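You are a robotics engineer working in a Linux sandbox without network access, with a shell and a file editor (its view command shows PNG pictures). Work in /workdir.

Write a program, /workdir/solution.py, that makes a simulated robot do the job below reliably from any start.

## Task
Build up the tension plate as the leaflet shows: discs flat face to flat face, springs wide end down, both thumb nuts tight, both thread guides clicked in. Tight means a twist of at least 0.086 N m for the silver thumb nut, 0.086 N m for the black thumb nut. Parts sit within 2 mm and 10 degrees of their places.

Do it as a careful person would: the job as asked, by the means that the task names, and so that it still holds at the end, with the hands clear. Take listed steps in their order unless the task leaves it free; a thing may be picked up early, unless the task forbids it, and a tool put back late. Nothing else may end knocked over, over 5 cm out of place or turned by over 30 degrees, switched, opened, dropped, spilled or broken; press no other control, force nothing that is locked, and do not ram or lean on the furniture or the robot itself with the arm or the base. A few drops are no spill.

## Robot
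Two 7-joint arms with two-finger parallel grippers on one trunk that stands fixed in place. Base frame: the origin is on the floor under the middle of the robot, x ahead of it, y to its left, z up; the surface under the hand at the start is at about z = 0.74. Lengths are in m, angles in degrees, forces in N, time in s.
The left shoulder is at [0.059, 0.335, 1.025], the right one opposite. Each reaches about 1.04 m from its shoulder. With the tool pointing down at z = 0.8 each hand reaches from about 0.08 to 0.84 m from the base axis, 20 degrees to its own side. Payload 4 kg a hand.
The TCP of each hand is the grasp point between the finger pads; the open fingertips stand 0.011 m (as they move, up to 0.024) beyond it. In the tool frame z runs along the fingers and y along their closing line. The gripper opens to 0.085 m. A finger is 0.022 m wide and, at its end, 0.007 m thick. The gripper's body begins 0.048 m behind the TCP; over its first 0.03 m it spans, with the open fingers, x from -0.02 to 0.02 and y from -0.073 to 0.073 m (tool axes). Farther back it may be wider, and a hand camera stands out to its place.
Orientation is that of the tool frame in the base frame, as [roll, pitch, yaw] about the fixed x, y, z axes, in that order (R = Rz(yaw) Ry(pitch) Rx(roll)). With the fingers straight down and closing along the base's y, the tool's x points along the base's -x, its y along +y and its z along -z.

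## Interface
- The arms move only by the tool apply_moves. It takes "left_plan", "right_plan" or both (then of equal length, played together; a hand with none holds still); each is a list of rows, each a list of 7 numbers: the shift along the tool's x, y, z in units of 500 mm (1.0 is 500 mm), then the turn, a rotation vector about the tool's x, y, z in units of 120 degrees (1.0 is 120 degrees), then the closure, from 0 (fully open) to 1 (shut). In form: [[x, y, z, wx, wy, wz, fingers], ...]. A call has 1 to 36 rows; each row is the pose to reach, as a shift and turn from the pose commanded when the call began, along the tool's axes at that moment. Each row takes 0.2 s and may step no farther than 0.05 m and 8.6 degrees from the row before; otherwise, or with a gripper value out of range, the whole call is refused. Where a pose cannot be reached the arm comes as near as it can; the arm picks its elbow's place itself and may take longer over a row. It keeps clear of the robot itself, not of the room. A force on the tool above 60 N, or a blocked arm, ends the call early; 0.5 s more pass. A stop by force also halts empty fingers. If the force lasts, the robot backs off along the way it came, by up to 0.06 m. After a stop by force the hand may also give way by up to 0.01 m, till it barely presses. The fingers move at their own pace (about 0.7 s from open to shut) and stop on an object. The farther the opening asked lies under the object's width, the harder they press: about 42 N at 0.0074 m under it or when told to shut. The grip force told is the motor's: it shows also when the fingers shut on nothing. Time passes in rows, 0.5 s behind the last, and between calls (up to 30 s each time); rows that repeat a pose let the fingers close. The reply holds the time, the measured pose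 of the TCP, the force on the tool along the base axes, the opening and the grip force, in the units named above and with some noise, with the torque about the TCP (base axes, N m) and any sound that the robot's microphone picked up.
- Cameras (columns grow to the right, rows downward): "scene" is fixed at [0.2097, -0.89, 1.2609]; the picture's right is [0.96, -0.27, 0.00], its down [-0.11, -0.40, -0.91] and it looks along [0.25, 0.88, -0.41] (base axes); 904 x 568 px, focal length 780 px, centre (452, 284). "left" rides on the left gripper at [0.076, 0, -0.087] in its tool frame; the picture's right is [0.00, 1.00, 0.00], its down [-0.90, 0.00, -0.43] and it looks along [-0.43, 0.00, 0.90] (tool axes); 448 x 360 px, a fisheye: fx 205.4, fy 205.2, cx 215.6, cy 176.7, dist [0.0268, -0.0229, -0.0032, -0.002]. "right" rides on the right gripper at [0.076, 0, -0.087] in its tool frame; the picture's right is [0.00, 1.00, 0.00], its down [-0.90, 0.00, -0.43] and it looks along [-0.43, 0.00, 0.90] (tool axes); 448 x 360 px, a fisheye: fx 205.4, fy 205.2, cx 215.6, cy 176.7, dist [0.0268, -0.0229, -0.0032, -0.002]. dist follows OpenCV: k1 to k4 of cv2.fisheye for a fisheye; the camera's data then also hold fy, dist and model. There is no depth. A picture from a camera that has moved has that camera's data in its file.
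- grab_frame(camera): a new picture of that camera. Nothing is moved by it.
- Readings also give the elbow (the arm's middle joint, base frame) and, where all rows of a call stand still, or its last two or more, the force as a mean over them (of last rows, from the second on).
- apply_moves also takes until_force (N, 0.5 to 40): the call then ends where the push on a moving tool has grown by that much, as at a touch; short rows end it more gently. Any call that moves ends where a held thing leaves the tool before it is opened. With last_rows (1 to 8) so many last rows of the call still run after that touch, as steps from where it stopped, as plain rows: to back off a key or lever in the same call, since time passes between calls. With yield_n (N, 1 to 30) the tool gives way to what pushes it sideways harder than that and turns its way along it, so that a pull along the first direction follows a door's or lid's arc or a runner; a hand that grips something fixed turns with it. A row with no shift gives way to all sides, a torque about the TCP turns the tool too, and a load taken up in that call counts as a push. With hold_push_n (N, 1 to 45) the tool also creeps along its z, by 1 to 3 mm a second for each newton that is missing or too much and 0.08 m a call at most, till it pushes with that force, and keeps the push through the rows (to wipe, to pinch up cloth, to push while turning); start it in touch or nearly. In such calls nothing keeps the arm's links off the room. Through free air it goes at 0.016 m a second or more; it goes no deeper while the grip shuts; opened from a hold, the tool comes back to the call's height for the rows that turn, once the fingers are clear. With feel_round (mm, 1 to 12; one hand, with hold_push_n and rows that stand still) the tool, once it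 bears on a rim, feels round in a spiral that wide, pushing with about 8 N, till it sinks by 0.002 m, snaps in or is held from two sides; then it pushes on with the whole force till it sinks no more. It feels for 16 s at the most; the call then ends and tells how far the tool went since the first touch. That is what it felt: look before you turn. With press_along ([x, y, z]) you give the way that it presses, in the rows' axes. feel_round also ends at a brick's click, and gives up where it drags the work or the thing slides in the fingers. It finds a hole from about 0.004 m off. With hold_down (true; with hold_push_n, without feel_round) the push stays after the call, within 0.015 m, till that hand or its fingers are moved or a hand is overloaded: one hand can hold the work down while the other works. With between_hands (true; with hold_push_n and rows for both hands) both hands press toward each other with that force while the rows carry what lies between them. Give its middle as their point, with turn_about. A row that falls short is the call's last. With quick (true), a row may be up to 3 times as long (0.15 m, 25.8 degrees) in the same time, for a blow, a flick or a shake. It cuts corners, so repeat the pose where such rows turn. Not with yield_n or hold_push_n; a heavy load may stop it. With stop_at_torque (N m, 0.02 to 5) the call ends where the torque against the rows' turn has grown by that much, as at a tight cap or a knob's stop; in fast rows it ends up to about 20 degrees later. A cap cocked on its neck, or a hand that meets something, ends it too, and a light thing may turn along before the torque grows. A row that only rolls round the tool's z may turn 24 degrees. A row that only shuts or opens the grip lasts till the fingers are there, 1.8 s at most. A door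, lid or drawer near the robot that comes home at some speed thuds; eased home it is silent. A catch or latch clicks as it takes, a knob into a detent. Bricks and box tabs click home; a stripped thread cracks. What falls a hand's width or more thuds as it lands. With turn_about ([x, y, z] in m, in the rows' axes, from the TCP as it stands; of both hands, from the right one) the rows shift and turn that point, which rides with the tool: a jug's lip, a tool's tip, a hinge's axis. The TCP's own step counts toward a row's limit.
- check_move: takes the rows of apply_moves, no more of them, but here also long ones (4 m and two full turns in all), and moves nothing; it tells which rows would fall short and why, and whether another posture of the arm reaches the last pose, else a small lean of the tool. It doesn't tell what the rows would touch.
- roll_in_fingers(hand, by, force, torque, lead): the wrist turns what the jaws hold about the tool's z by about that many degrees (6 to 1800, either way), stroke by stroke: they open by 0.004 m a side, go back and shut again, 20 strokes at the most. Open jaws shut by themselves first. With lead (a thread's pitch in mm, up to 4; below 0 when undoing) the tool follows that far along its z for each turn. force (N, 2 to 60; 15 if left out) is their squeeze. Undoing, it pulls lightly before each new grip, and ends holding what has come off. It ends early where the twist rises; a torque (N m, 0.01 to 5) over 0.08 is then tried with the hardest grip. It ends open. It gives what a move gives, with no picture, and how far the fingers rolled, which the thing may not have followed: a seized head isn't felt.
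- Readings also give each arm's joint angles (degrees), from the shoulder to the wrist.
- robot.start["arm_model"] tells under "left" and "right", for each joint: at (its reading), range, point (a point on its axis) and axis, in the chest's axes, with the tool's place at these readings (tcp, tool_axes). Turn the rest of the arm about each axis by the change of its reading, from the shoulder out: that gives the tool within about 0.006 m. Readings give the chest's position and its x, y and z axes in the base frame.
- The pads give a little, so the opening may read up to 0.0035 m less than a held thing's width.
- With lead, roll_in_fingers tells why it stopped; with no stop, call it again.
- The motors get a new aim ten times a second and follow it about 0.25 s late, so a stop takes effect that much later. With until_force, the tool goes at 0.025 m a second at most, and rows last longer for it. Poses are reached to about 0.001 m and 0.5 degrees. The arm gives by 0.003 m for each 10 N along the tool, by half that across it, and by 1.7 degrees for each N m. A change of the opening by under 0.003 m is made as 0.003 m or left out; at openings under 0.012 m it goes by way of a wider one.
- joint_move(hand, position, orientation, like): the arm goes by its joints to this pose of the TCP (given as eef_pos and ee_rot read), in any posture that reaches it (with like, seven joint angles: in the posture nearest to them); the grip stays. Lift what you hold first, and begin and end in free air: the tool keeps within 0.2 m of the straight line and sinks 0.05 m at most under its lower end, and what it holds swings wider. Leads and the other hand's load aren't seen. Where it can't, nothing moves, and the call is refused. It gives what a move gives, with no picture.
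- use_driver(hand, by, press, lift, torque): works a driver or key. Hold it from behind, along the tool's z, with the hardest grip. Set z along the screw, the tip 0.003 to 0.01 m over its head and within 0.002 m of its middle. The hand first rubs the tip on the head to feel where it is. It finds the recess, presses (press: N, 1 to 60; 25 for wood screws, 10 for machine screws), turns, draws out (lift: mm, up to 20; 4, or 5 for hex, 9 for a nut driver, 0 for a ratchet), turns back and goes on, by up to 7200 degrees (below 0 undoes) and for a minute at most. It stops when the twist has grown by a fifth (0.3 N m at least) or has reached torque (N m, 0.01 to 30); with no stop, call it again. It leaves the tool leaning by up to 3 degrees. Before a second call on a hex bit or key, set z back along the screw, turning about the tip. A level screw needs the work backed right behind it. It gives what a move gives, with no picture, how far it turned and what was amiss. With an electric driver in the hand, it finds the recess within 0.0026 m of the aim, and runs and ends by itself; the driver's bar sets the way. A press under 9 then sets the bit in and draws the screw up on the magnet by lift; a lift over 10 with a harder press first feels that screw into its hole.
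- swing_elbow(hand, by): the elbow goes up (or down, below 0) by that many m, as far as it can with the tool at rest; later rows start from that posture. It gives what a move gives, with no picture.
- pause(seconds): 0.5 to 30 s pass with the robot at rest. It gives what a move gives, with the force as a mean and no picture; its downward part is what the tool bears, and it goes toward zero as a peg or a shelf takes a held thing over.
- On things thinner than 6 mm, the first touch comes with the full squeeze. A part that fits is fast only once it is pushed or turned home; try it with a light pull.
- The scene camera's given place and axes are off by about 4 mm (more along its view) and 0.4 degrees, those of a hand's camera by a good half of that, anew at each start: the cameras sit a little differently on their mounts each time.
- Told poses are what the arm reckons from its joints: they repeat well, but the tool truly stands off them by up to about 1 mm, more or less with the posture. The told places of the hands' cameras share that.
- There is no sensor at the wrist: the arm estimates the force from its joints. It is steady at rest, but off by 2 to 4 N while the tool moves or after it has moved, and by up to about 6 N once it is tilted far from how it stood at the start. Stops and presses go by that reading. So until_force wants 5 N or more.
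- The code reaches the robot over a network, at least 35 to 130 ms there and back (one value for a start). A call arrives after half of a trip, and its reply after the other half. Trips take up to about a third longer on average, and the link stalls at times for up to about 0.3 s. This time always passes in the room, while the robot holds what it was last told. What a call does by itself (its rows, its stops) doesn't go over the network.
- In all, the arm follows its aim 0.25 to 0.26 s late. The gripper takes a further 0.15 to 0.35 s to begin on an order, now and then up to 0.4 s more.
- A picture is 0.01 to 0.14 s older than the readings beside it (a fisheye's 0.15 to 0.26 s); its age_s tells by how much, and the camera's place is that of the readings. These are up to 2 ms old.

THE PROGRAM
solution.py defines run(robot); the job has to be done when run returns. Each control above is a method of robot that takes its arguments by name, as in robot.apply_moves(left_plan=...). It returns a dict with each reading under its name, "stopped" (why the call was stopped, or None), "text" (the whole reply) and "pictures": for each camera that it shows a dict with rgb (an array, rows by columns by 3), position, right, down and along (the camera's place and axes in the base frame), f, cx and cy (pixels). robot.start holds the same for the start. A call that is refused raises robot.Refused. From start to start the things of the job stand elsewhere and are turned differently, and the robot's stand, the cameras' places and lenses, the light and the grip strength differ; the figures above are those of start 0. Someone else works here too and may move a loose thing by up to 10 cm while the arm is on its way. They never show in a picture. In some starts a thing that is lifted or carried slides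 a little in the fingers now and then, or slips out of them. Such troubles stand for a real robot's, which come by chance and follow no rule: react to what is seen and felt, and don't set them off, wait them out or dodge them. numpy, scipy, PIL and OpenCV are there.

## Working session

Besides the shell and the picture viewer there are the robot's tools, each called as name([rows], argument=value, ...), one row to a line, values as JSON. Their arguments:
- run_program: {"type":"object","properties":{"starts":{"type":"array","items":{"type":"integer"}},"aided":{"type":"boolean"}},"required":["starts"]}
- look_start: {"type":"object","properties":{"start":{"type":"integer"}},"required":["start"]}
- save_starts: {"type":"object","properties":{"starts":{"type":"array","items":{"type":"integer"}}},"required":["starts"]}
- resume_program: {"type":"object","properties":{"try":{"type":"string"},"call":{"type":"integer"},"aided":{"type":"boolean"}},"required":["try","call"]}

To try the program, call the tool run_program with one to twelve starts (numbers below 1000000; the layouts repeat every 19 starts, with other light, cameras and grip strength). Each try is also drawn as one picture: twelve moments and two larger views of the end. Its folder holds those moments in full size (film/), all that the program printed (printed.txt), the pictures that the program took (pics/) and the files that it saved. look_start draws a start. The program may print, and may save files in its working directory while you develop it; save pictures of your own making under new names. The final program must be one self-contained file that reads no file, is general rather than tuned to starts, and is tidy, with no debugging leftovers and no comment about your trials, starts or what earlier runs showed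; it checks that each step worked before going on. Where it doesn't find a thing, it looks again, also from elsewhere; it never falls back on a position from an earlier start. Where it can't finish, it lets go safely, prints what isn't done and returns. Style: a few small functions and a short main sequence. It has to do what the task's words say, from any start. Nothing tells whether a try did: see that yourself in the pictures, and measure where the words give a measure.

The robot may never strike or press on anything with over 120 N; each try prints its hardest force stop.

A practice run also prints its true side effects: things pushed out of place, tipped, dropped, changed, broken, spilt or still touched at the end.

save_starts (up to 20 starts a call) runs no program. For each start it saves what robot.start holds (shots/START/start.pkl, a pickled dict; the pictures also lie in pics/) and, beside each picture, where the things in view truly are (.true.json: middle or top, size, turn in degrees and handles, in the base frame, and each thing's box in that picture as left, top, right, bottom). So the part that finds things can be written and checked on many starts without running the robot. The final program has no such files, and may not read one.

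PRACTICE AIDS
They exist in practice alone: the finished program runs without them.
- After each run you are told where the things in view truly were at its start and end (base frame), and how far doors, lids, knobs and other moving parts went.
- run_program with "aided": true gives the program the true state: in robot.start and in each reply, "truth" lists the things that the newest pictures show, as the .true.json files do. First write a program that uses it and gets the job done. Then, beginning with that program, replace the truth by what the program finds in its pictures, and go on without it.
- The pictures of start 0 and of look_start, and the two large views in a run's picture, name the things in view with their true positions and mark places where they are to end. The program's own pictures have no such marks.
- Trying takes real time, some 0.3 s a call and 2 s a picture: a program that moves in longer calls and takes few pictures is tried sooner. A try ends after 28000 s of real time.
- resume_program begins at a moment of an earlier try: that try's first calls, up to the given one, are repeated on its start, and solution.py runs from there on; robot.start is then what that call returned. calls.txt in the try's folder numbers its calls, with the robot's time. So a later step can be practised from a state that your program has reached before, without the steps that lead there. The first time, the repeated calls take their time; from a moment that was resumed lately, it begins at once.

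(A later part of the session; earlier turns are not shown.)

```bash
cd /workdir && cat src/50_parts.py src/60_grips.py
```

```text
# ---------------------------------------------------------------- the parts and how they look

STANDING, LYING, LEANING = range(3)


class Kind:
    """A round part, by the corners (radius, height) of its section and its tone against the table with a tolerance.

    The pads take it at the height of its waist, with their tips at best this deep beyond it. A knurled one shows ribs there.
    """

    def __init__(self, name, section, tone, spread, waist, depth, knurled=False, posture=STANDING):
        self.name, self.tone, self.spread = name, tone, spread
        self.depth, self.knurled, self.posture = depth, knurled, posture
        self.width, self.height = np.max(section, 0) * [2, 1]
        self.size = max(self.width, self.height)
        self.corners, self.waist = np.array(section) - [0, self.height / 2], waist - self.height / 2
        self.two_ended = set(map(tuple, self.corners)) != set(map(tuple, self.corners * [1, -1]))
        self.sides = np.roll(self.corners, -1, 0) - self.corners
        self.rims = np.vstack([ring(*corner) for corner in self.corners if corner[0]])
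        self.body = cv2.erode(cv2.fillPoly(np.zeros((400, 200), np.uint8), [np.int32(self.corners * 10 + [0, 200])], 1), None)

    def holds(self, points):
        return lookup(self.body, np.stack([np.hypot(points[..., 0], points[..., 1]) * 10, points[..., 2] * 10 + 200], -1)) > 0

    def outline(self, toward):
        """As seen from a direction in its xz plane: points on its edges, their directions, and how well each shows."""
        points, ways = [self.rims], [unit(np.cross(UP, self.rims))]
        for height in (-2, 3) if self.knurled else ():
            points.append(ring(self.width / 2, self.waist + height))
            ways.append(np.tile(UP * toward[0] ** 3, (len(points[-1]), 1)))
        for start, side in zip(self.corners, self.sides):
            cosine, count = side[0] * toward[2] / (side[1] * toward[0] + 1e-9), int(abs(side[1]) / 2.5)
            for sign in (-1, 1) if count and start[0] and abs(cosine) < 1 else ():
                spokes = np.array([[cosine, sign * np.sqrt(1 - cosine ** 2), 0], UP])
                points.append((start + (np.arange(count)[:, None] + 0.5) / count * side) @ spokes)
                ways.append(np.tile(unit(side @ spokes), (count, 1)))
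        points, ways = np.vstack(points), np.vstack(ways)
        hidden = self.holds(points[:, None] + np.arange(0.5, 30, 0.5)[:, None] * toward).any(1)
        return points, ways, ~hidden * np.linalg.norm(np.cross(ways, toward), axis=1)

    def skin(self, view):
        """Points spread over the face that it shows along a frame's z."""
        across = np.linspace(-0.5, 0.5, 13) * self.size
        rays = (grid(across, across, np.arange(20, -20, -0.25)) @ view.T).reshape(169, -1, 3)
        inside = self.holds(rays)
        hits = rays[np.arange(169), inside.argmax(1)][inside.any(1)]
        return 0.85 * hits[np.linspace(0, len(hits) - 1, 16).astype(int)]

    @cached_property
    def looks(self):
        """Tables of its outline and skin for every fifth degree between its axis and the line of sight."""
        views = [about("y", angle + 0.01) for angle in range(0, 181, 5)]
        outlines = [self.outline(view @ UP) for view in views]
        keep = min(max((weights > 0).sum() for *_, weights in outlines), min(len(weights) for *_, weights in outlines))
        rows = [[a[np.argsort(-outline[2])[:keep]] for a in outline] + [self.skin(view)] for outline, view in zip(outlines, views)]
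        return [np.array(column, np.float32) for column in zip(*rows)]


def washer(bore, radius, height):
    return [(bore, 0), (radius, 0), (radius, height), (bore, height)]


def dish(bore, flat, radius):
    return [(bore, 0), (flat, 0), (radius, 4.1), (flat - 0.7, 2), (bore, 2)]


def beehive(foot, head, height):
    return [(foot - 1.2, 0), (foot, 0), ((foot + head) / 2 + 0.6, height / 2), (head, height), (head - 1.2, height)]


def nut(bore, boss, radius):
    return [(bore, 0), (boss, 0), (boss, 5.3), (radius, 5.3), (radius, 17), (bore, 17)]


BLUE, RED = ((-0.85, -0.4, 0.5), (0.3, 0.12, 0.12)), ((-1, 1.05, -0.05), (0.3, 0.2, 0.12))
WHITE, BRASS = ((-0.15, 0.01, -0.01), (0.25, 0.05, 0.05)), ((-0.7, 0.2, -0.75), (0.3, 0.1, 0.2))
STEEL, WIRE = ((-0.25, -0.03, 0.03), (0.25, 0.06, 0.06)), ((-0.95, -0.04, 0.05), (0.27, 0.1, 0.1))
BLACK = (-1.25, -0.02, 0.04), (0.25, 0.06, 0.06)

SPACER = Kind("blue spacer barrel", washer(3.4, 12, 10), *BLUE, 5, 3.5)
GUIDE = Kind("thread guide", [(0, 0), (2, 0), (2, 8), (6.5, 8), (6.5, 10.8), (4, 12.5), (6.5, 14.2), (6.5, 26), (0, 26)],
             *WHITE, 20, 5, posture=LYING)
RED_FELT = Kind("red felt washer", washer(3.4, 10, 5), *RED, 2.5, 4.5)
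WHITE_FELT = Kind("white felt washer", washer(2.9, 7.5, 5), *WHITE, 2.5, 4.5)
LARGE_DISC = Kind("large tension disc", dish(3.4, 12.2, 15.1), *STEEL, 3.8, 4.5)
SMALL_DISC = Kind("small tension disc", dish(2.9, 9.2, 11.5), *STEEL, 3.8, 4.5)
LARGE_SEAT = Kind("large spring seat", washer(3.4, 10, 5), *BRASS, 2.5, 4.5)
SMALL_SEAT = Kind("small spring seat", washer(3.2, 7.5, 5.2), *BRASS, 2.5, 4.5)
LARGE_SPRING = Kind("large beehive spring", beehive(9.2, 6, 18), *WIRE, 4, 3)
SMALL_SPRING = Kind("small beehive spring", beehive(7.2, 4.9, 14), *WIRE, 4, 3)
BLACK_NUT = Kind("black thumb nut", nut(3.1, 7.2, 13.6), *BLACK, 10, 7)
SILVER_NUT = Kind("silver thumb nut", nut(2.6, 5.3, 10.4), *STEEL, 10, 7, knurled=True)
NUTS, DISCS = [BLACK_NUT, SILVER_NUT], [LARGE_DISC, SMALL_DISC]
ON_PEGS = [RED_FELT, LARGE_SEAT, SMALL_SEAT, LARGE_DISC, SMALL_DISC, WHITE_FELT]
SEARCH_ORDER = ON_PEGS + [SPACER, BLACK_NUT, LARGE_SPRING, SMALL_SPRING, SILVER_NUT, GUIDE]


@dataclass(eq=False)
class Part:
    """A part as it was seen: its middle, the way from its foot to its head, and how well the pictures bore it out."""
    kind: Kind
    centre: np.ndarray
    axis: np.ndarray
    score: float = 0.0

    @property
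    def rims(self):
        return self.centre + self.kind.rims @ basis(self.axis)

    @cached_property
    def pillar(self):
        """An upright cylinder round it: x, y, radius and top."""
        return (*self.centre[:2], np.linalg.norm((self.rims - self.centre)[:, :2], axis=1).max() + 1, self.rims[:, 2].max())

    @property
    def spine(self):
        """Its middle and the middles of its ends, as seen from above."""
        return (self.centre + np.outer([-0.5, 0, 0.5], self.axis) * (self.kind.size - self.kind.width))[:, :2]

    def overlaps(self, other):
        return np.linalg.norm(self.spine[:, None] - other.spine, axis=2).min() < 0.42 * (self.kind.width + other.kind.width)

    def into(self, frame):
        return replace(self, centre=frame.inner(self.centre), axis=self.axis @ frame.axes)

    def out_of(self, frame):
        return replace(self, centre=frame.outer(self.centre), axis=frame.axes @ self.axis)


def basis(axes, toward=(0.8, 0.6, 0.01)):
    """For each axis, the rows x, y, z of a frame with z along it and x as near as may be to a direction."""
    side = unit(np.cross(axes, toward))
    return np.stack([np.cross(side, axes), side, axes], -2)


def match(kind, views, bench, centres, axes):
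    """How well the pictures show a kind in poses: for each of the axes, a row of centres that lie close together."""
    middle, edge, tone, total, seen = centres.mean(1), 0, 0, 20, 1e-6
    for view in views:
        toward = unit(view.eye - middle)
        row = np.round(np.degrees(np.arccos(dot(toward, axes).clip(-1, 1))) / 5).astype(int)
        points, ways, weights, skin = (table[row] for table in kind.looks)
        frames = basis(axes, toward)
        points, skin = middle[:, None] + points @ frames, middle[:, None] + skin @ frames
        shown = weights * view.shows(points) * ~bench.hides(points, view.eye)
        pixels = view.project(points)
        u, v = np.moveaxis(unit(view.project(points + 0.1 * ways @ frames) - pixels), -1, 0)
        normals = np.float32(np.stack([v * v - u * u, -2 * u * v], -1) * shown[..., None])
        shifts = np.float32(view.project(centres) - view.project(middle)[:, None])[:, :, None]
        edge += np.einsum("nskc,nkc->ns", lookup(view.edges(bench), np.float32(2 * pixels + 0.5)[:, None] + 2 * shifts), normals) / 1000
        total += (0.7 * shown + 0.3 * weights).sum(1, keepdims=True)
        shown = np.float32(view.shows(skin) & ~bench.hides(skin, view.eye))
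        tone += np.einsum("nskc,nk->nsc", lookup(view.tone, np.float32(view.project(skin))[:, None] + shifts), shown)
        seen += shown.sum(1)[:, None, None]
    off = (tone / seen - kind.tone) / kind.spread
    off[..., 0] *= np.where(off[..., 0] < 0, 0.5, 1)  # a part in the shade looks darker
    astray = (centres[..., 0] > WALL - 25) | (bench.leaflet.gap(centres) < 0.3 * min(kind.width, kind.height))
    return edge / total - 0.04 * (off ** 2).sum(-1) - 0.35 * astray


def best_pose(kind, scores, centres, axes):
    n, s = np.unravel_index(scores.argmax(), scores.shape)
    return Part(kind, centres[n, s], axes[n], scores[n, s])


def resting(kind, bench, places, axes):
    """For each axis, the centres of a kind that is set down at the places."""
    rims = np.float32(kind.rims[::2] @ basis(axes))[:, None]
    lift = (bench.height(rims + np.float32(places)[:, None]) - rims[..., 2]).max(-1)
    return places * [1, 1, 0] + np.where(bench.on_plate(places), PLATE_TOP - rims[..., 2].min(-1), lift)[..., None] * UP


def directions(tilts, step):
    return np.array([about("z", yaw) @ about("y", tilt) @ UP for tilt in tilts
                     for yaw in np.linspace(0, 360, max(1, round(360 / step * np.sin(np.radians(tilt)))), endpoint=False)])


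def axes_near(axis, posture, step):
    """An axis and those a step from it, turned as far as a posture leaves free: not at all, in heading, or in tilt too."""
    steps = grid(*[(-step, 0, step) if k < posture else (0,) for k in range(2)])
    return Rotation.from_rotvec(steps @ [UP, unit(np.cross(UP, axis))], degrees=True).apply(axis)


def refine(part, views, bench, posture, rounds):
    """The best pose at rest near a part's."""
    for level in range(rounds):
        axes = axes_near(part.axis, posture, 7 / 1.5 ** level)
        centres = resting(part.kind, bench, part.centre + grid(range(-2, 3), range(-2, 3), [0]) * 0.7 / 1.8 ** level, axes)
        part = best_pose(part.kind, match(part.kind, views, bench, centres, axes), centres, axes)
    return part


def refine_aloft(part, views, bench):
    """The best pose near or above a part's, whatever may bear it there."""
    for level, heights in enumerate([range(-2, 10)] + [range(-3, 4)] * 4):
        axes = axes_near(part.axis, LEANING, 8 / 1.3 ** level)
        centres = np.tile(part.centre + grid(range(-4, 5), range(-4, 5), heights) * 2 / 1.9 ** level, (len(axes), 1, 1))
        part = best_pose(part.kind, match(part.kind, views, bench, centres, axes), centres, axes)
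    return part


def fit_part(kind, views, bench, near, reach, rounds, posture):
    """The best pose of a kind at rest near a place, in so many rounds of refining the most promising axes."""
    axes, seeds = {STANDING: (np.array([UP, -UP][:1 + kind.two_ended]), 2), LYING: (directions([90], 15), rounds + 1),
                   LEANING: (directions(range(0, 181 if kind.two_ended else 91, 18), 20), rounds + 2)}[posture]
    shifts = grid(*[np.arange(-(reach // 1.5), reach // 1.5 + 1) * 1.5] * 2, [0])
    centres = resting(kind, bench, near + shifts[np.linalg.norm(shifts, axis=1) <= reach], axes)
    scores = match(kind, views, bench, centres, axes)
    starts = [Part(kind, centres[n, scores[n].argmax()], axes[n], scores[n].max()) for n in np.argsort(-scores.max(1))[:seeds]]
    return max((refine(part, views, bench, posture, rounds) for part in starts), key=lambda part: part.score)


def fit_any(kind, views, bench, near, reach):
    """A guide on its side and anything else standing, unless the pictures clearly show it otherwise."""
    usual = fit_part(kind, views, bench, near, reach, 5, kind.posture)
    other = fit_part(kind, views, bench, near, reach, 4, LEANING)
    aloft = [refine_aloft(part, views, bench) for part in (usual, other)] if max(usual.score, other.score) < 0.5 else []
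    slant = np.degrees(abs(np.diff(np.arccos(np.clip([other.axis[2], usual.axis[2]], -1, 1)))[0]))
    other.score -= 1 if slant < 8 else 0.1 if slant < 30 else 0.04
    return max([usual, other] + [replace(part, score=part.score - 0.15) for part in aloft], key=lambda part: part.score)


def fit_on_post(step, views, bench):
    """The part of a step where it shows best on its post: at its place, unless it is clearly higher up."""
    def best(heights):
        centres = np.array([grid([-0.6, 0, 0.6], step.post.y + np.array([-0.6, 0, 0.6]), [z]) for z in heights])
        axes = np.tile(UP * step.sense, (len(heights), 1))
        return best_pose(step.kind, match(step.kind, views, bench, centres, axes), centres, axes)
    seated = best(step.height + np.arange(-1, 1.1, 0.5))
    higher = best(np.arange(step.height + 2.5, step.post.top + step.kind.height / 2 + 1, 0.7))
    return higher if higher.score > max(seated.score + 0.05, 0.2) else seated


def busy_spots(views, bench):
    """Places where edges of many directions meet, as they do at a part but not along a border."""
    places, total, weight = grid(np.arange(-214, WALL - 6, 2), np.arange(-580, 580, 2), [10]), 0, 1e-3
    places[bench.on_plate(places), 2] = PLATE_TOP + 5
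    for view in views:
        edges = cv2.resize(view.edges(bench), None, fx=0.5, fy=0.5, interpolation=cv2.INTER_AREA) * view.free[..., None] / 1000
        strength = np.clip(np.linalg.norm(edges, axis=2) - 0.2, 0, None)
        mixed = blur(strength, 5) - np.linalg.norm(blur(unit(edges) * strength[..., None], 5), axis=2)
        share = unit(view.eye - places)[:, 2] ** 6
        near = share > 0.05
        share[~near] = 0
        share[near] *= view.shows(places[near]) & ~bench.leaflet.hides(places[near], view.eye)
        weight = weight + share
        share[near] *= view.sample(mixed, places[near])
        total = total + share
    busy, spots = total / weight, []
    places, busy = places[busy > 0.14], busy[busy > 0.14]
    while len(places):
        spots.append(places[busy.argmax()])
        far = np.linalg.norm(places - spots[-1], axis=1) > 13
        places, busy = places[far], busy[far]
    return spots


def best_views(views, bench, place):
    clear = [view for view in views if view.shows(place) and not bench.hides(place + 4 * UP, view.eye)]
    return sorted(clear, key=lambda view: np.linalg.norm(view.eye - place))[:4]


def distinct(parts):
    """The parts, best first, without those that overlap a better one."""
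    kept = []
    for part in sorted(parts, key=lambda part: -part.score):
        if not any(map(part.overlaps, kept)):
            kept.append(part)
    return kept


def sightings(kind, views, bench, spots, reach, posture):
    """Where among the spots the pictures may show a kind, best first."""
    seen = [(spot, best_views(views, bench, spot)) for spot in spots]
    rough = distinct(fit_part(kind, near, bench, spot, reach, 0, posture) for spot, near in seen if near)
    seen = [(part.centre, best_views(views, bench, part.centre) or views) for part in rough[:8] if part.score > 0]
    return distinct(fit_part(kind, near, bench, spot, 4, 3, posture) for spot, near in seen)

# ---------------------------------------------------------------- room for the hand, close looks and grips

LAYING_TILTS = -62, 30


def shell(low, high, spacing):
    """Points all over the outside of a block."""
    points = grid(*[np.linspace(a, b, int(np.ceil((b - a) / spacing)) + 1) for a, b in zip(low, high)])
    return points[(np.isclose(points, low) | np.isclose(points, high)).any(1)]


@cache
def hand_points(inner, outer):
    """Points on the hand in its tool frame, with the fingers anywhere between two openings."""
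    tip, a, b = fingertip(inner), inner / 2, outer / 2
    finger = np.vstack([shell((-10, a, tip - 1), (10, b + 7, tip), 5), shell((-11, a, tip - 30), (11, b + 8.5, tip - 2), 6),
                        shell((-14, b, tip - 45), (14, b + 22, tip - 30), 12),
                        shell((-20, b, tip - 65), (20, min(b + 40, 75), tip - 45), 20),
                        shell((-20, 0, -85), (20, min(b + 56, 76), tip - 65), 20)])
    barrel = [ring(10, 0)[::2] * (4.3 if z > -250 else 6) + UP * z for z in range(-82, -380, -25)]
    return np.vstack([finger, finger * [1, -1, 1], *barrel, shell((-56, -21, -128), (-38, 21, -82), 20),
                      shell((40, -16, -120), (100, 16, -81), 16), shell((38, -48, -163), (71, 48, -135), 20)])


def room(bench, pose, inner, outer, but=None):
    """The least gap between the hand in a pose and the things around it."""
    return bench.gap(pose.frame.outer(hand_points(round(inner), round(outer))), but).min()


def travel(hand, bench, pose, opening):
    """Takes the empty hand to a pose with an opening, straight where there is room; tells whether it got there."""
    hand.get_ready()
    hand.held = None
    openings = sorted([hand.opening, opening])
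    straight = all(room(bench, p, *openings) > 6 for p in [hand.pose] + line(hand.pose, pose, 12))
    corners = [pose] if straight else detour(hand.pose, pose)
    if not straight and opening != hand.opening and not hand.follow(corners[:1]):
        return False
    hand.opening = opening
    return hand.follow(corners)


def lookouts(hand, bench, place):
    """Poses with room from which the camera has a place in its picture, each with the way to the camera and its worth."""
    spots = place + np.vstack([ring(8, 0), ring(3, 4)])
    for yaw, (ahead, aside), back in product((90, 45, 135, 180, 0, 225), ((76, 0), (30, 65), (30, -65), (0, 0), (110, 0)), (0, 50)):
        poses = (Pose(place * [1, 1, 0] + about("z", yaw * hand.side) @ [ahead, aside, height] - [back, 0, 0], yaw * hand.side)
                 for height in (50, 75, 110, 150))
        pose = next((pose for pose in poses if room(bench, pose, FULL_OPEN, FULL_OPEN) > 12), None)
        if pose:
            eye = pose.frame.outer(CAMERA)
            x, y, z = unit((place - eye) @ pose.frame.axes)
            if -0.6 < x < 0.35 and abs(y) < 0.6:
                worth = np.mean(~bench.hides(spots, eye)) ** 2 / np.linalg.norm(eye - place) * (1 - abs(yaw - 90) / 500)
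                yield pose, unit(eye - place), worth


def look_closely(hand, bench, place):
    """Four views of a place: near, unhidden and from different sides."""
    options, chosen = list(lookouts(hand, bench, place)), []
    for _ in range(4 if options else 0):
        chosen.append(max(options, key=lambda o: o[2] * min([np.linalg.norm(o[1] - other[1]) + 0.1 for other in chosen] + [0.55])))
    views = []
    hand.park()
    for pose, *_ in sorted(chosen, key=lambda option: abs(option[0].yaw - 45 * hand.side)):
        travel(hand, bench, pose, FULL_OPEN)
        views.append(hand.look())
    return views


@dataclass
class Grip:
    """How to take a part: the pose, the width it has there, the opening to come with, and the way out and in.

    A disc is pinched where the fingertips have no room to reach past its rim.
    """
    pose: Pose
    width: float
    opening: float
    way: np.ndarray
    pinched: bool


def way_out(bench, part, pose, width, opening):
    """A direction along which the hand has room to come in and to leave with the part, or None."""
    least = min(bench.gap(part.rims, part.centre).min(), 1) - 0.3
    slants = [(0, 0), (0.4, 0), (-0.4, 0), (0, 0.4), (0, -0.4), (0.9, 0), (-0.9, 0)]
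    for way in [-pose.frame.axes[:, 2]] + [unit(np.array([*slant, 1])) for slant in slants]:
        shifts = [way * 4, way * 8, way * 13, way * 25, way * 25 + UP * 25, way * 25 + UP * 70]
        if all(bench.gap(part.rims + shift, part.centre).min() > least and
               room(bench, pose.moved(shift), width, opening, part.centre) > 1 for shift in shifts):
            return way


def grips(hand, bench, part, options):
    """The grips with room for the hand, best first, from options (cost, angles, offset and depth in the pads)."""
    kind, tried = part.kind, set()
    for _, angles, offset, depth, play in sorted((cost + 1.5 * (7 - play), *rest, play)
                                                 for cost, *rest in options for play in (7, 4, 2.5)):
        axes = Pose(None, *angles).frame.axes
        width, waist = (kind.height, 0) if abs(axes[:, 1] @ part.axis) > 0.7 else (kind.width, kind.waist)
        middle = part.centre + waist * part.axis
        pose = Pose(middle - axes @ [offset, 0, fingertip(width) - depth], *angles)
        opening = 2 * (np.abs((part.rims - middle) @ axes[:, 1]).max() + play)
        if angles not in tried and room(bench, pose, width, opening + play, part.centre) > 0.7:
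            way = way_out(bench, part, pose, width, opening + play)
            if way is not None:
                tried.add(angles)
                if hand.reaches(detour(hand.pose, pose.moved(25 * way)) + [pose]):
                    yield Grip(pose, width, opening, way, kind in DISCS and depth < 0)


def overview(hand, turn):
    """Views of the table on this hand's side; each turn has its own stations."""
    yaw, ahead, aside = ((90, 0, 0), (120, -25, 45), (65, 10, -45))[turn % 3]
    views, stations = [], [Pose(np.array([x + ahead, (y + aside) * hand.side, 150.0]), yaw * hand.side)
                           for x, row in ((10, 1), (-130, -1)) for y in (-40, 100, 240, 380, 500)[::row]]
    hand.other.park()
    hand.park()
    hand.follow(detour(hand.pose, stations[0]))
    hand.opening = FULL_OPEN
    for pose in stations:
        hand.follow([pose])
        views.append(hand.look())
    return views


def straight_options(hand, part, offsets):
    """Ways to take a standing part from straight above."""
    depths = [4.5, 3.8, 3.1, 2.4, -2] if part.kind in DISCS else np.arange(part.kind.depth, 0.9, -0.7)
    return [(abs(yaw - 90) / 20 + 2 * abs(offset) + 3 * (depths[0] - depth), (yaw * hand.side, 0), offset, depth)
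            for yaw, offset, depth in product(range(0, 271, 15), offsets, depths)]


def heading(axis):
    return np.degrees(np.arctan2(axis[1], axis[0]))


def guide_options(hand, part):
    """Ways to take a lying guide so that a quarter turn of the hand, camera up, stands it on its pin."""
    yaw = ((heading(part.axis) + 180) * hand.side + 50) % 360 - 50
    return [(tilt, (yaw * hand.side, tilt), offset, depth) for tilt, offset, depth in ((25, 2, 2.2), (33, 4, 2.2), (42, 6, 2.5))]


def standing_tilt(kind, axis, sense):
    """The tilt at which a hand would hold a part the right way up, given its axis in the tool's frame."""
    x, _, z = axis * (sense if kind.two_ended else -np.sign(axis[2]) or 1)
    return -np.degrees(np.arctan2(x, -z))


def laying_tilt(kind, axis, sense):
    """The tilt at which a hand would hold a part as it is best taken from the table."""
    if abs(axis[1]) > 0.7:
        return 0
    tilt = standing_tilt(kind, axis, sense)
    return tilt % 180 - 90 if kind is GUIDE else tilt


def any_options(hand, part, sense):
    """Ways to take a part that lies badly; better those that leave the least to do once it is set down."""
    options = []
    for angles in product(hand.side * np.arange(0, 281, 10), range(-50, 51, 10), (0, -12, 12, -24, 24)):
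        (yaw, tilt, lean), axis = angles, part.axis @ Pose(None, *angles).frame.axes
        askew = np.degrees(np.arcsin(min(abs(axis[1]), 1)))
        wanted = laying_tilt(part.kind, axis, sense)
        cost = min(askew, 90 - askew) + 0.25 * abs(tilt) + 0.6 * abs(lean) + abs(yaw - 110 * hand.side) / 30
        cost += 0.8 * abs(wanted - np.clip(wanted, *LAYING_TILTS)) + 0.1 * abs(wanted)
        cost += (askew > 45) * (12 if part.kind is GUIDE else 80) + 120 * (22 < askew < 72)
        shares = (1, 0.7, 0.53) + (-0.5,) * (tilt == lean == 0) if part.kind in DISCS else (1, 0.7, 0.35, -0.5)
        options += [(cost + 1.5 * abs(offset) + 12 * (1 - share), angles, offset, share * part.kind.depth)
                    for offset, share in product((0, -4, 4, -7, 7), shares)]
    return options
```

```bash
cd /workdir && cat src/70_moves.py src/80_job.py; cat dev_head.py build.sh
```

```text
# ---------------------------------------------------------------- taking parts and fitting them

TALLEST_PART = 38


@dataclass(eq=False)
class Step:
    """A kind of part, the height at which its middle is to end, where, and whether head up (1) or head down (-1)."""
    kind: Kind
    height: float
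    post: Post
    sense: int = 1

    @property
    def place(self):
        return np.array([self.post.x, self.post.y, self.height], float)

    def __str__(self):
        return f"{'lower ' * (self.sense < 0)}{self.kind.name} at the {self.post.name}"


STEPS = [Step(SPACER, 39, MAIN), Step(GUIDE, 39, RIGHT_HOLE), Step(GUIDE, 39, LEFT_HOLE),
         Step(WHITE_FELT, 36.5, PRE), Step(RED_FELT, 46.5, MAIN),
         Step(LARGE_DISC, 48.5, MAIN, -1), Step(SMALL_DISC, 38.5, PRE, -1), Step(SMALL_DISC, 43, PRE), Step(LARGE_DISC, 53, MAIN),
         Step(LARGE_SEAT, 55, MAIN), Step(SMALL_SEAT, 45, PRE), Step(SMALL_SPRING, 54.5, PRE), Step(LARGE_SPRING, 66.5, MAIN),
         Step(BLACK_NUT, 83.5, MAIN), Step(SILVER_NUT, 69.5, PRE)]


def fitting_options(hand, part, step):
    """Ways to take a part from which it can be fitted at once."""
    if part.kind is GUIDE and abs(part.axis[2]) < 0.3:
        return guide_options(hand, part) if hand.side * step.post.y > 0 else []
    upright = part.axis[2] * step.sense if part.kind.two_ended else abs(part.axis[2])
    return straight_options(hand, part, (0,) if part.kind in NUTS + [GUIDE] else (0, -2.5, 2.5)) if upright > 0.99 else []


def pick(hand, bench, part, grip):
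    """Takes the part and lifts it clear; tells whether the fingers caught it."""
    above = grip.pose.moved(25 * grip.way)
    if not travel(hand, bench, above, grip.opening):
        raise Trouble(f"the {part.kind.name} was not reached")
    hand.line_up(above)
    if not hand.lower(grip.pose):
        hand.follow([above])
        raise Trouble(f"the fingers met something beside the {part.kind.name}")
    if grip.pinched:
        hand.pinch(grip.width)
        place = grip.pose.place - UP * (grip.pose.place[2] - fingertip(grip.width) - part.rims[:, 2].min())
    else:
        hand.fingers(0)
        place = hand.tool.origin
    LOG("width", hand.width, grip.width)
    held = part.into(Frame(place, grip.pose.frame.axes))
    askew, give = 0.37 < abs(held.axis[1]) < 0.95, 2.8 if grip.pinched else 4
    if not (5 < hand.width < grip.opening - 3 if askew else grip.width - give < hand.width < grip.width + 1.5):
        hand.fingers(grip.opening)
        hand.follow([above])
        return False
    ends = abs(held.axis[1]) > 0.7
    hand.held = replace(held, centre=held.centre * [1, 0, 1], axis=unit(held.axis * ([0, 1, 0] if ends else [1, 0, 1])))
    hand.held_width = hand.width
    hand.go(above, step=8)
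    hand.check_hold()
    return True


def carrying(hand, centre, yaw, tilt):
    """The pose that brings the middle of the held part to a place."""
    return Pose(centre - Pose(np.zeros(3), yaw, tilt).frame.outer(hand.held.centre), yaw, tilt)


def carrying_ways(hand, bench, end):
    """Ways to a pose with the held part, as lists of corners: low ones where there is room, then one above everything."""
    def at(pose, height):
        return pose.moved(UP * (height - pose.place[2]))

    def clear(pose):
        points = pose.frame.outer(np.vstack([hand_points(round(hand.width), round(hand.width)), hand.held.rims]))
        return points[:, 2].min() > TALLEST_PART and bench.gap(points).min() > 9
    front = replace(end, place=np.minimum(end.place, [-70, np.inf, np.inf]))
    for height in (75, 105):
        last = max(height, end.place[2])
        corners = [at(hand.pose, height), at(front, height), at(front, last), at(end, last)]
        if all(clear(pose) for a, b in zip(corners, corners[1:]) for pose in line(a, b, 12)):
            yield corners + [end]
    yield detour(hand.pose, end)


def carry(hand, bench, end, onward):
    """Takes the held part to a pose by the lowest way from which the hand can go onward; tells whether there was one."""
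    way = next((way for way in carrying_ways(hand, bench, end) if hand.reaches(way + onward)), None)
    if way:
        LOG("carry", way[1].place[2])
        hand.go(*way)
    return bool(way)


def retreat(pose):
    back = pose.moved(-30 * pose.frame.axes[:, 2])
    return [back, back.moved(UP * 20)]


def release(hand, play=4):
    """Opens the fingers a little and draws them back."""
    hand.fingers(hand.width + 2 * play)
    hand.held = None
    hand.follow(retreat(hand.pose), 15)


def free_places(bench):
    """Places on the table with room all round, those in front of the plate's middle first."""
    places = sorted(grid(range(-170, 41, 10), range(-300, 301, 10), [0]), key=lambda p: np.hypot(p[0] + 100, 1.5 * p[1]))
    around = np.vstack([ring(radius, 4) for radius in (1, 15, 32)])[::3]
    return (place for place in places if bench.gap(place + around).min() > 3.9)


def set_down(hand, bench, step):
    """Lays the held part on a free place, as nearly as can be the way that the step wants it."""
    held, width = hand.held, hand.width
    tilt = np.clip(laying_tilt(held.kind, held.axis, step.sense), *LAYING_TILTS)

    def awkward(yaw):
        lying = heading(Pose(None, yaw, tilt).frame.axes @ held.axis)
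        return abs(yaw - 90 * hand.side) + 3 * (held.kind is GUIDE) * max(abs((lying - 110 * np.sign(step.post.y)) % 360 - 180), 50)
    for place, yaw in product(islice(free_places(bench), 0, 80, 4), sorted(hand.side * np.arange(0, 271, 15), key=awkward)[:7]):
        pose = carrying(hand, place, yaw, tilt)
        fingers = pose.frame.outer(hand_points(round(width), round(width) + 8))
        pose = pose.moved(UP * max(0.2 - held.out_of(pose.frame).rims[:, 2].min(), 1 - fingers[:, 2].min()))
        if room(bench, pose, width, width + 12) > 0.5 and carry(hand, bench, pose.moved(UP * 20), [pose] + retreat(pose)):
            hand.lower(pose)
            laid = held.out_of(hand.tool)
            release(hand)
            bench.parts.append(replace(laid, score=1))
            return
    raise Trouble(f"no free place was found for the {held.kind.name}")


def shifts_to_room(bench, part):
    """Level shifts that a part is free to make, those first that end with the most room around and above it."""
    least = min(bench.gap(part.rims).min(), 0) - 1
    funnel = part.centre + np.vstack([ring(25, 0)[::5], ring(55, 30)[::12], ring(90, 90)[::18]])
    shifts = [about("z", yaw) @ [length, 0, 0] for yaw, length in product(range(0, 360, 15), (25, 50, 90))]
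    free = [shift for shift in shifts if part.centre[0] + shift[0] > -170
            and all(bench.gap(part.rims + share * shift).min() > least for share in np.linspace(0, 1, 20))]
    return sorted(free, key=lambda shift: np.linalg.norm(shift) / 10 - bench.gap(funnel + shift).clip(None, 5).sum())


def shove(hand, bench, part):
    """Pushes a part that can't be taken toward more room with the shut fingertips; gives its shift, or None."""
    stances = sorted(product(hand.side * np.arange(0, 271, 30), range(-45, 46, 15), (0, -20, 20)),
                     key=lambda a: abs(a[0] - 90 * hand.side) / 10 + abs(a[1]) + abs(a[2]))
    for shift, angles, aside in product(shifts_to_room(bench, part)[:8], stances, (0, -0.3, 0.3)):
        points, way = Pose(np.zeros(3), *angles).frame.outer(hand_points(0, 0)), unit(shift)
        tip = points[points[:, 2] < points[:, 2].min() + 3]
        behind = part.centre - way * (part.pillar[2] + 14) + aside * part.kind.width * np.cross(UP, way) - tip.mean(0)
        start = Pose(np.r_[behind[:2], part.rims[:, 2].min() + 1.5 - tip[:, 2].min()], *angles)
        end = start.moved(shift + 8 * way)
        poses = [start, *line(start, end, 8), *line(start, retreat(start)[0], 8), *retreat(start), *retreat(end)]
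        if all(room(bench, pose, 0, 0) > 0.7 for pose in poses) and hand.reaches(detour(hand.pose, start) + [end] + retreat(end)):
            LOG("shove", shift, start)
            if travel(hand, bench, retreat(start)[0], 0) and hand.lower(start, 6):
                hand.lower(end, 6)
            hand.follow(retreat(hand.pose), 15)
            return shift


def bring_over(hand, bench, step, yaws=(90, 105, 120, 75, 135, 180)):
    """Carries the held part upright to just over its post or hole; gives the pose in which its foot is level with the mouth."""
    mouth = np.array([step.post.x, step.post.y, step.post.top + step.kind.height / 2])
    tilt = standing_tilt(step.kind, hand.held.axis, step.sense)
    for prepare in (hand.get_ready, hand.park):
        prepare()
        hand.check_hold()
        for level in (carrying(hand, mouth, yaw * hand.side, tilt) for yaw in yaws):
            above, low = level.moved(UP * 18), level.moved(UP * -8)
            if room(bench, level, hand.width, hand.width + 10, mouth) > 4 and carry(hand, bench, above, [low] + retreat(low)):
                LOG("over", level.yaw, tilt)
                hand.line_up(level.moved(UP * 4))
                hand.check_hold()
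                KEEP("held", (STEPS.index(step) if step in STEPS else -1, hand.held.centre, hand.held.axis, hand.tool.origin, hand.tool.axes), [hand.look()])
                return level
    raise Trouble(f"the {step.post.name} is out of the {hand.name} hand's reach")


def sink(hand, step, level, depth, least):
    """Lowers the held part that far, feeling round wherever it catches before the least depth."""
    for _ in range(4):
        hand.lower(replace(hand.pose, place=np.r_[hand.pose.place[:2], level.place[2] - depth]), 8)
        LOG("sunk", level.place[2] - hand.tool.origin[2], "of", depth)
        if hand.held and level.place[2] - hand.tool.origin[2] < least:
            hand.feel_round()
            LOG("felt", level.place[2] - hand.tool.origin[2], hand.tool.origin[:2] - level.place[:2])
        hand.check_hold()
        if level.place[2] - hand.tool.origin[2] >= least:
            return
    raise Trouble(f"the {step} did not go on")


def fit_ring(hand, bench, step):
    level = bring_over(hand, bench, step)
    beyond = fingertip(step.kind.width) - hand.held.centre[2] - step.kind.height / 2
    depth = step.post.top - step.height + step.kind.height / 2 - max(beyond + 1.5, 0.5)
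    sink(hand, step, level, depth, min(depth - 2, 19))
    release(hand)


def lay_anew(hand, bench, step):
    """Sets the held part down to be taken better; a disc that can't be turned over at once goes on a free peg first."""
    kind, wanted = hand.held.kind, laying_tilt(hand.held.kind, hand.held.axis, step.sense)
    pegs = [peg for peg in bench.pegs if peg[1] * hand.side > 0 and not any(map(Part(kind, peg, UP).overlaps, bench.parts))]
    if kind in DISCS and abs(wanted - np.clip(wanted, *LAYING_TILTS)) > 85 and pegs:
        x, y, z = min(pegs, key=np.linalg.norm)
        fit_ring(hand, bench, Step(kind, z, Post("peg", x, y, PEG_TOP), -step.sense))
        bench.parts.append(Part(kind, np.array([x, y, z]), UP * -step.sense, 1))
    else:
        set_down(hand, bench, step)


def fit_guide(hand, bench, step):
    sink(hand, step, bring_over(hand, bench, step), 7, 4)
    release(hand, 5.5)
    click_in(hand, bench, step)


def click_in(hand, bench, step):
    """Presses the standing guide with the shut fingertips till it is heard to snap or is felt to be home."""
    home = Pose(step.place + UP * (GUIDE.height / 2 + fingertip(0)), 90 * hand.side)
    travel(hand, bench, home.moved(UP * 45), 0)
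    for force in (20, 30):
        hand.go(home.moved(UP * 12))
        hand.follow([home.moved(UP * -12)], 2, until_force=force)
        snapped, proud = "snap" in hand.reply["text"], hand.tool.origin[2] - home.place[2]
        LOG("proud", proud, snapped)
        if snapped:
            break
    hand.go(home.moved(UP * 50))
    if not snapped and not -2 < proud < 0.6:
        raise Trouble(f"the {step} did not click in")


def fit_nut(hand, bench, step):
    """Starts the nut on its thread without letting go, makes sure by a light pull that it has caught, and tightens it."""
    level = bring_over(hand, bench, step, (60 + 60 * hand.side, 105, 90))
    for _ in range(3):
        hand.lower(level.moved(UP * -5), 8)
        hand.feel_round()
        seated = hand.pose
        hand.play([replace(seated, yaw=seated.yaw - turn) for turn in range(20, 121, 20)], hold_push_n=5)
        LOG("started", level.place[2] - hand.tool.origin[2], seated.place[:2] - level.place[:2], hand.pose.yaw - seated.yaw)
        hand.check_hold()
        hand.lower(hand.pose.moved(UP * 8), 6)
        if hand.reply["stopped"]:
            hand.held = None
            return tighten(hand, step)
        LOG("not caught")
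        hand.go(level.moved(UP * 4))
    raise Trouble(f"the {step} did not catch its thread")


def tighten(hand, step):
    """Runs the nut between the fingers down its post till it takes well over the twist that is asked."""
    start = hand.tool.origin[2]
    for _ in range(7):
        stopped = hand.call("roll_in_fingers", by=1800, lead=step.post.pitch, torque=0.2, force=25)["stopped"]
        LOG("nut", start - hand.tool.origin[2], hand.tool.origin)
        hand.opening = hand.width
        if stopped:
            break
        hand.go(replace(hand.pose, place=np.r_[0, step.post.y, hand.pose.place[2]]))
    release(hand, 0)
    if "torque asked for" not in (stopped or ""):
        raise Trouble(f"the {step} did not come tight")


def tighten_again(hand, bench, step, nut):
    """Takes hold of a nut that is on its post already, and tightens it."""
    pose = Pose(nut.centre + UP * (nut.kind.waist + fingertip(nut.kind.width) - nut.kind.depth + 2), 90 * hand.side)
    if not (travel(hand, bench, pose.moved(UP * 35), nut.kind.width + 14) and hand.lower(pose)):
        raise Trouble(f"the {step} was not reached")
    tighten(hand, step)


def look_at_post(hand, bench, post):
    """Low views of a post from three sides."""
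    views = []
    for yaw in (10, 35, 60):
        poses = (Pose(np.array([0, post.y, height]) - about("z", yaw * hand.side) @ [back, 0, 0], yaw * hand.side, 30)
                 for height, back in ((85, 25), (100, 25), (120, 20)))
        pose = next((pose for pose in poses if room(bench, pose, FULL_OPEN, FULL_OPEN) > 8), None)
        if pose:
            travel(hand, bench, pose, FULL_OPEN)
            views.append(hand.look())
    return views or [hand.look()]


# ---------------------------------------------------------------- the job

class Job:
    """The two hands, what is known of the bench, and the steps that are left."""

    def __init__(self, robot):
        self.hands = right, left = [Hand(robot, name) for name in SIDES]
        right.other, left.other = left, right
        self.todo, self.bench, self.turn = list(STEPS), None, 0
        self.spare, self.inspected, self.failed, self.post_views = [], [], [], {}
        self.mishaps = Trouble, robot.Refused

    def attempt(self, action, *arguments):
        """Runs an action; gives what went wrong in it, or None."""
        try:
            action(*arguments)
        except self.mishaps as mishap:
            LOG("TROUBLE", mishap)
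            return mishap

    def hands_for(self, place):
        """The hands that work at a place, the nearer first."""
        return sorted((hand for hand in self.hands if hand.side * place[1] > -150), key=lambda hand: -hand.side * place[1])

    def get_to_know(self):
        """Finds the plate, the boards, the leaflet and the parts."""
        for hand in self.hands:
            hand.plate = Frame.flat(*ROUGH_PLATE)
            hand.set_posture((260, 200, 320)[self.turn])
            hand.fingers(FULL_OPEN)
        rough = find_plate([hand.look() for hand in self.hands])
        for hand in self.hands:
            hand.plate = Frame(hand.plate.outer(rough.origin), rough.axes)
            hand.take_up()
        close, wide, boards = [], [], []
        for hand in self.hands:
            close.append(calibrate(hand))
            wide.append(overview(hand, self.turn))
            boards.append(find_board(wide[-1], hand.side))
        self.bench = Bench(boards, find_leaflet([views[k] for views in close for k in (1, 2, 3, 8)]))
        KEEP("bench", (boards, self.bench.leaflet), sum(wide + close, []))
        self.take_stock(sum(wide + close, []))

    def is_loose(self, part):
        """Whether a sighting is not just one of what has been fitted."""
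        return not any(part.overlaps(Part(step.kind, step.place, UP)) for step in STEPS if step not in self.todo)

    def take_stock(self, views):
        """Notes the likeliest places of the parts that are still loose, and spare ones."""
        bench, wanted = self.bench, [step.kind for step in self.todo]
        spots, found = busy_spots(views, bench), []
        for kind in sorted(set(wanted), key=SEARCH_ORDER.index):
            postures, seen = [kind.posture, STANDING if kind.posture is LYING else LYING], []
            postures += [LEANING] * (kind is self.todo[0].kind and len(self.inspected) > 3)
            for search in [(bench.pegs, 3, STANDING)] * (kind in ON_PEGS) + [(spots, 8, posture) for posture in postures]:
                if sum(part.score > 0.5 for part in seen) < wanted.count(kind):
                    seen = distinct(seen + list(filter(self.is_loose, sightings(kind, views, bench, *search))))
            for part in seen[:wanted.count(kind)]:
                spots = [s for s in spots if part.score < 0.55 or np.linalg.norm((s - part.centre)[:2]) > kind.width / 2 + 6]
            found += seen
            LOG("stock", kind.name, *(f"{p.centre} {p.axis[2]:.0f} {p.score:.2f} |" for p in seen[:4]))
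        bench.parts, self.spare = [], []
        for part in sorted(found, key=lambda part: -part.score):
            if part.score > 0.2 and part.kind in wanted and not any(map(part.overlaps, bench.parts)):
                wanted.remove(part.kind)
                bench.parts.append(part)
            elif part.score > 0.1 and not any(other.score > 0.55 and part.overlaps(other) for other in bench.parts):
                self.spare.append(part)

    def look_again(self):
        self.turn += 1
        views = [view for hand in self.hands for view in overview(hand, self.turn)]
        KEEP("again", None, views)
        self.take_stock(views)

    def inspect(self, guess):
        """What lies at a guessed place, from a close look: a part of the guessed kind, unless another kind fits better."""
        views = look_closely(self.hands_for(guess.centre)[0], self.bench, guess.centre)
        if not views:
            return guess
        fits = [fit_any(guess.kind, views, self.bench, guess.centre, 9)]
        if fits[0].score < 0.55:
            for other in (fits[0], fit_part(guess.kind, views, self.bench, guess.centre, 20, 1, guess.kind.posture)):
                if np.linalg.norm((other.centre - guess.centre)[:2]) > 5:
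                    fits.append(fit_any(guess.kind, views, self.bench, other.centre, 8))
            centre = max(fits, key=lambda part: part.score).centre
            fits += [fit_part(kind, views, self.bench, centre, 4, 2, kind.posture) for kind in {step.kind for step in self.todo} - {guess.kind}]
        part = max(fits, key=lambda part: part.score)
        LOG("inspect", guess.kind.name, guess.centre, f"{guess.score:.2f} ->", part.kind.name * (part.kind is not guess.kind), part.centre, part.axis, f"{part.score:.2f}")
        KEEP("close", (guess.kind.name, guess.centre, part.centre, part.axis, part.score), views)
        return part

    def visits(self, part):
        """How often its place has been inspected for the step at hand."""
        return sum(map(part.overlaps, self.inspected))

    def trust(self, part):
        return part.score - 0.08 * self.visits(part)

    def locate(self, step):
        """The part for a step, as it lies now."""
        def rank(part):
            handy = part.centre[1] * step.post.y > 0 if step.kind is GUIDE else part.axis[2] * step.sense > 0.9
            return not handy, part.centre[2] > 19, -part.score
        for least in (0.28, 0.25, 0.22):
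            guesses, found = sorted((part for part in self.bench.parts if part.kind is step.kind), key=rank), {}
            for guess in guesses + sorted((part for part in self.spare if part.kind is step.kind), key=self.trust)[::-1][:3]:
                part = self.inspect(guess)
                self.bench.parts = [other for other in self.bench.parts if other is not guess]
                if part.score > least and self.is_loose(part):
                    self.bench.forget(part)
                    self.bench.parts.append(part)
                    if part.kind is step.kind:
                        found[part] = self.trust(part)
                self.inspected.append(part if part in found else guess)
                if found.get(part, 0) > 0.35:
                    break
            if found:
                return max(found, key=found.get)
            self.look_again()
        raise Trouble(f"the {step.kind.name} was not found")

    def is_untried(self, grip):
        return not any(np.less(grip.pose.apart(pose), [6, 12]).all() for pose in self.failed)

    def take(self, part, options):
        """Picks the part up in the best of the ways that options gives for a hand; gives that hand, or None."""
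        for hand in self.hands_for(part.centre):
            for count, grip in enumerate(filter(self.is_untried, grips(hand, self.bench, part, options(hand))), 1):
                LOG("grip", hand.name, grip)
                self.failed.append(grip.pose)
                if pick(hand, self.bench, part, grip):
                    self.failed.pop()
                    return hand
                if count == 8 or not grip.pinched:
                    raise Trouble(f"the fingers did not close on the {part.kind.name}")

    def shove(self, part):
        """Has one of the hands push the part to a better place; tells whether there was a way."""
        self.bench.forget(part)
        shifts = (shove(hand, self.bench, part) for hand in self.hands_for(part.centre))
        shift = next((shift for shift in shifts if shift is not None), np.zeros(3))
        self.bench.parts.append(replace(part, centre=part.centre + shift))
        return shift.any()

    def fetch(self, step, begun=None):
        """Takes the part for a step in the grip that it is fitted with, first laying it down anew where it lies badly."""
        for _ in range(6):
            part = begun or self.locate(step)
            if not begun and self.visits(part) > 3 and self.shove(part):
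                continue
            if hand := self.take(part, lambda hand: fitting_options(hand, part, step)):
                self.bench.forget(part)
                return hand
            LOG("restage")
            if hand := self.take(part, lambda hand: any_options(hand, part, step.sense)):
                lay_anew(hand, self.bench, step)
                self.bench.forget(part)
            elif begun or not self.shove(part):
                raise Trouble(f"there is no room to take the {step.kind.name}")
            begun = None
        raise Trouble(f"the {step.kind.name} could not be stood up")

    def fit(self, step, begun):
        """Fetches and fits the step's part, or goes on with one that is on its post but not yet home."""
        hand = self.hands_for(step.place)[0]
        if step.kind is GUIDE:
            click_in(hand, self.bench, step) if begun else fit_guide(self.fetch(step), self.bench, step)
        elif step.kind in NUTS:
            tighten_again(hand, self.bench, step, begun) if begun else fit_nut(self.fetch(step), self.bench, step)
        else:
            fit_ring(self.fetch(step, begun), self.bench, step)

    def do(self, step):
        """Works at a step till its part has been felt to go home and is seen in its place."""
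        hand, begun, last_turn = self.hands_for(step.place)[0], None, self.turn + 8
        self.inspected, self.failed = [], []
        before = fit_on_post(step, self.post_views.get(step.post) or look_at_post(hand, self.bench, step.post), self.bench)
        for _ in range(10):
            if trouble := self.attempt(self.fit, step, begun):
                self.attempt(self.let_go)
            self.post_views[step.post] = look_at_post(hand, self.bench, step.post)
            seen = fit_on_post(step, self.post_views[step.post], self.bench)
            KEEP("post", STEPS.index(step), self.post_views[step.post])
            LOG("post", f"{before.score:.2f} {seen.score:.2f} {seen.centre[2] - step.height:+.1f}")
            begun = seen if seen.score > max(before.score, 0) + (0.09 if trouble else 0.04) else None
            if begun and begun.centre[2] < step.height + 2 and not (trouble and step.kind in NUTS + [GUIDE]):
                self.bench.pillars.append(begun.pillar)
                return
            if self.turn > last_turn:
                break
            if not begun:
                self.look_again()
        raise trouble or Trouble(f"the {step} is not seen in its place")

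    def work(self):
        while trouble := self.attempt(self.get_to_know):
            self.turn += 1
            if self.turn == 3:
                raise trouble
            self.clear_away()
        while self.todo:
            LOG("=====", self.todo[0])
            self.do(self.todo[0])
            self.todo.pop(0)

    def let_go(self):
        """Lays down what a hand still holds."""
        for hand in self.hands:
            if hand.held:
                set_down(hand, self.bench, self.todo[0])

    def clear_away(self):
        for action in (self.let_go, *(hand.park for hand in self.hands)):
            self.attempt(action)


def run(robot):
    job = Job(robot)
    if trouble := job.attempt(job.work):
        print(f"Stopped, because {trouble}. Not done:", "; ".join(map(str, job.todo)))
    job.clear_away()

import pickle as _pk, time as _time, traceback as _tb
np.set_printoptions(precision=2, suppress=True, linewidth=200)
_LOGF = []
def LOG(*a):
    if not _LOGF: _LOGF.append(open("log.txt", "a"))
    print(*a, file=_LOGF[0], flush=True)
TRUTH = {}
LAST = []
class Spy:
    def __init__(s, r): s.r, s.start, s.Refused, s.n = r, r.start, r.Refused, 0
    def __getattr__(s, k):
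        def f(**kw):
            s.n += 1; t = _time.time()
            r = getattr(s.r, k)(**kw)
            for th in r.get("truth", []) or []: TRUTH[th["name"], tuple(th["centre"])] = th
            if r.get("truth"): LAST[:] = r["truth"]
            h = kw.get("hand") or ("left" if "left_plan" in kw else "right" if "right_plan" in kw else None)
            o = {a: b for a, b in kw.items() if "plan" not in a and a not in ("hand", "position", "orientation", "like", "press_along")}
            if k == "grab_frame": LOG(f"#{s.n} look", kw["camera"])
            elif h and h + "_eef_pos" in r:
                known = ("time", "left_", "right_", "chest", "left joints", "right joints")
                extra = " | ".join(l for l in r["text"].split("\n") if not l.startswith(known))
                LOG(f"#{s.n} t={r['time']} {k[:5]} {h[0]} n={len(kw.get(h+'_plan',[]))}", o or "", r[h + "_eef_pos"], r[h + "_ee_rot"], "F", r[h + "_force"], "w", r[h + "_width"], r[h + "_grip_force"], "j", [round(a) for a in r[h + "_joint angles"]], extra)
            else: LOG(f"#{s.n}", k, o, r["text"][:300].replace("\n", " | "))
            return r
        return f
def DUMP(name, obj): _pk.dump(obj, open(name + ".pkl", "wb"))
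def RAW(views): return [(v.picture, v.tool, v.eye, v.axes) for v in views]
_KEPT = [0]
def KEEP(tag, info, views):
    _KEPT[0] += 1
    DUMP(f"k{_KEPT[0]:03d}_{tag}", dict(info=info if tag != "bench" else ([(b.origin, b.axes) for b in info[0]], (info[1].frame.origin, info[1].frame.axes)), views=RAW(views), truth=list(LAST)))
if "run" in globals():
    _run = run
    def run(robot):
        try: _run(Spy(robot))
        except Exception: LOG(_tb.format_exc()); print(_tb.format_exc()[-200:])
        import resource; LOG("END cpu", _time.process_time(), "MB", resource.getrusage(0).ru_maxrss / 1000)
#!/bin/bash
# usage: build.sh [experiment file]
cd /workdir; cat src/*.py > lib.py; cat dev_head.py >> lib.py; cp lib.py solution.py; [ -n "$1" ] && cat "$1" >> solution.py; python3 -c "import solution"
```

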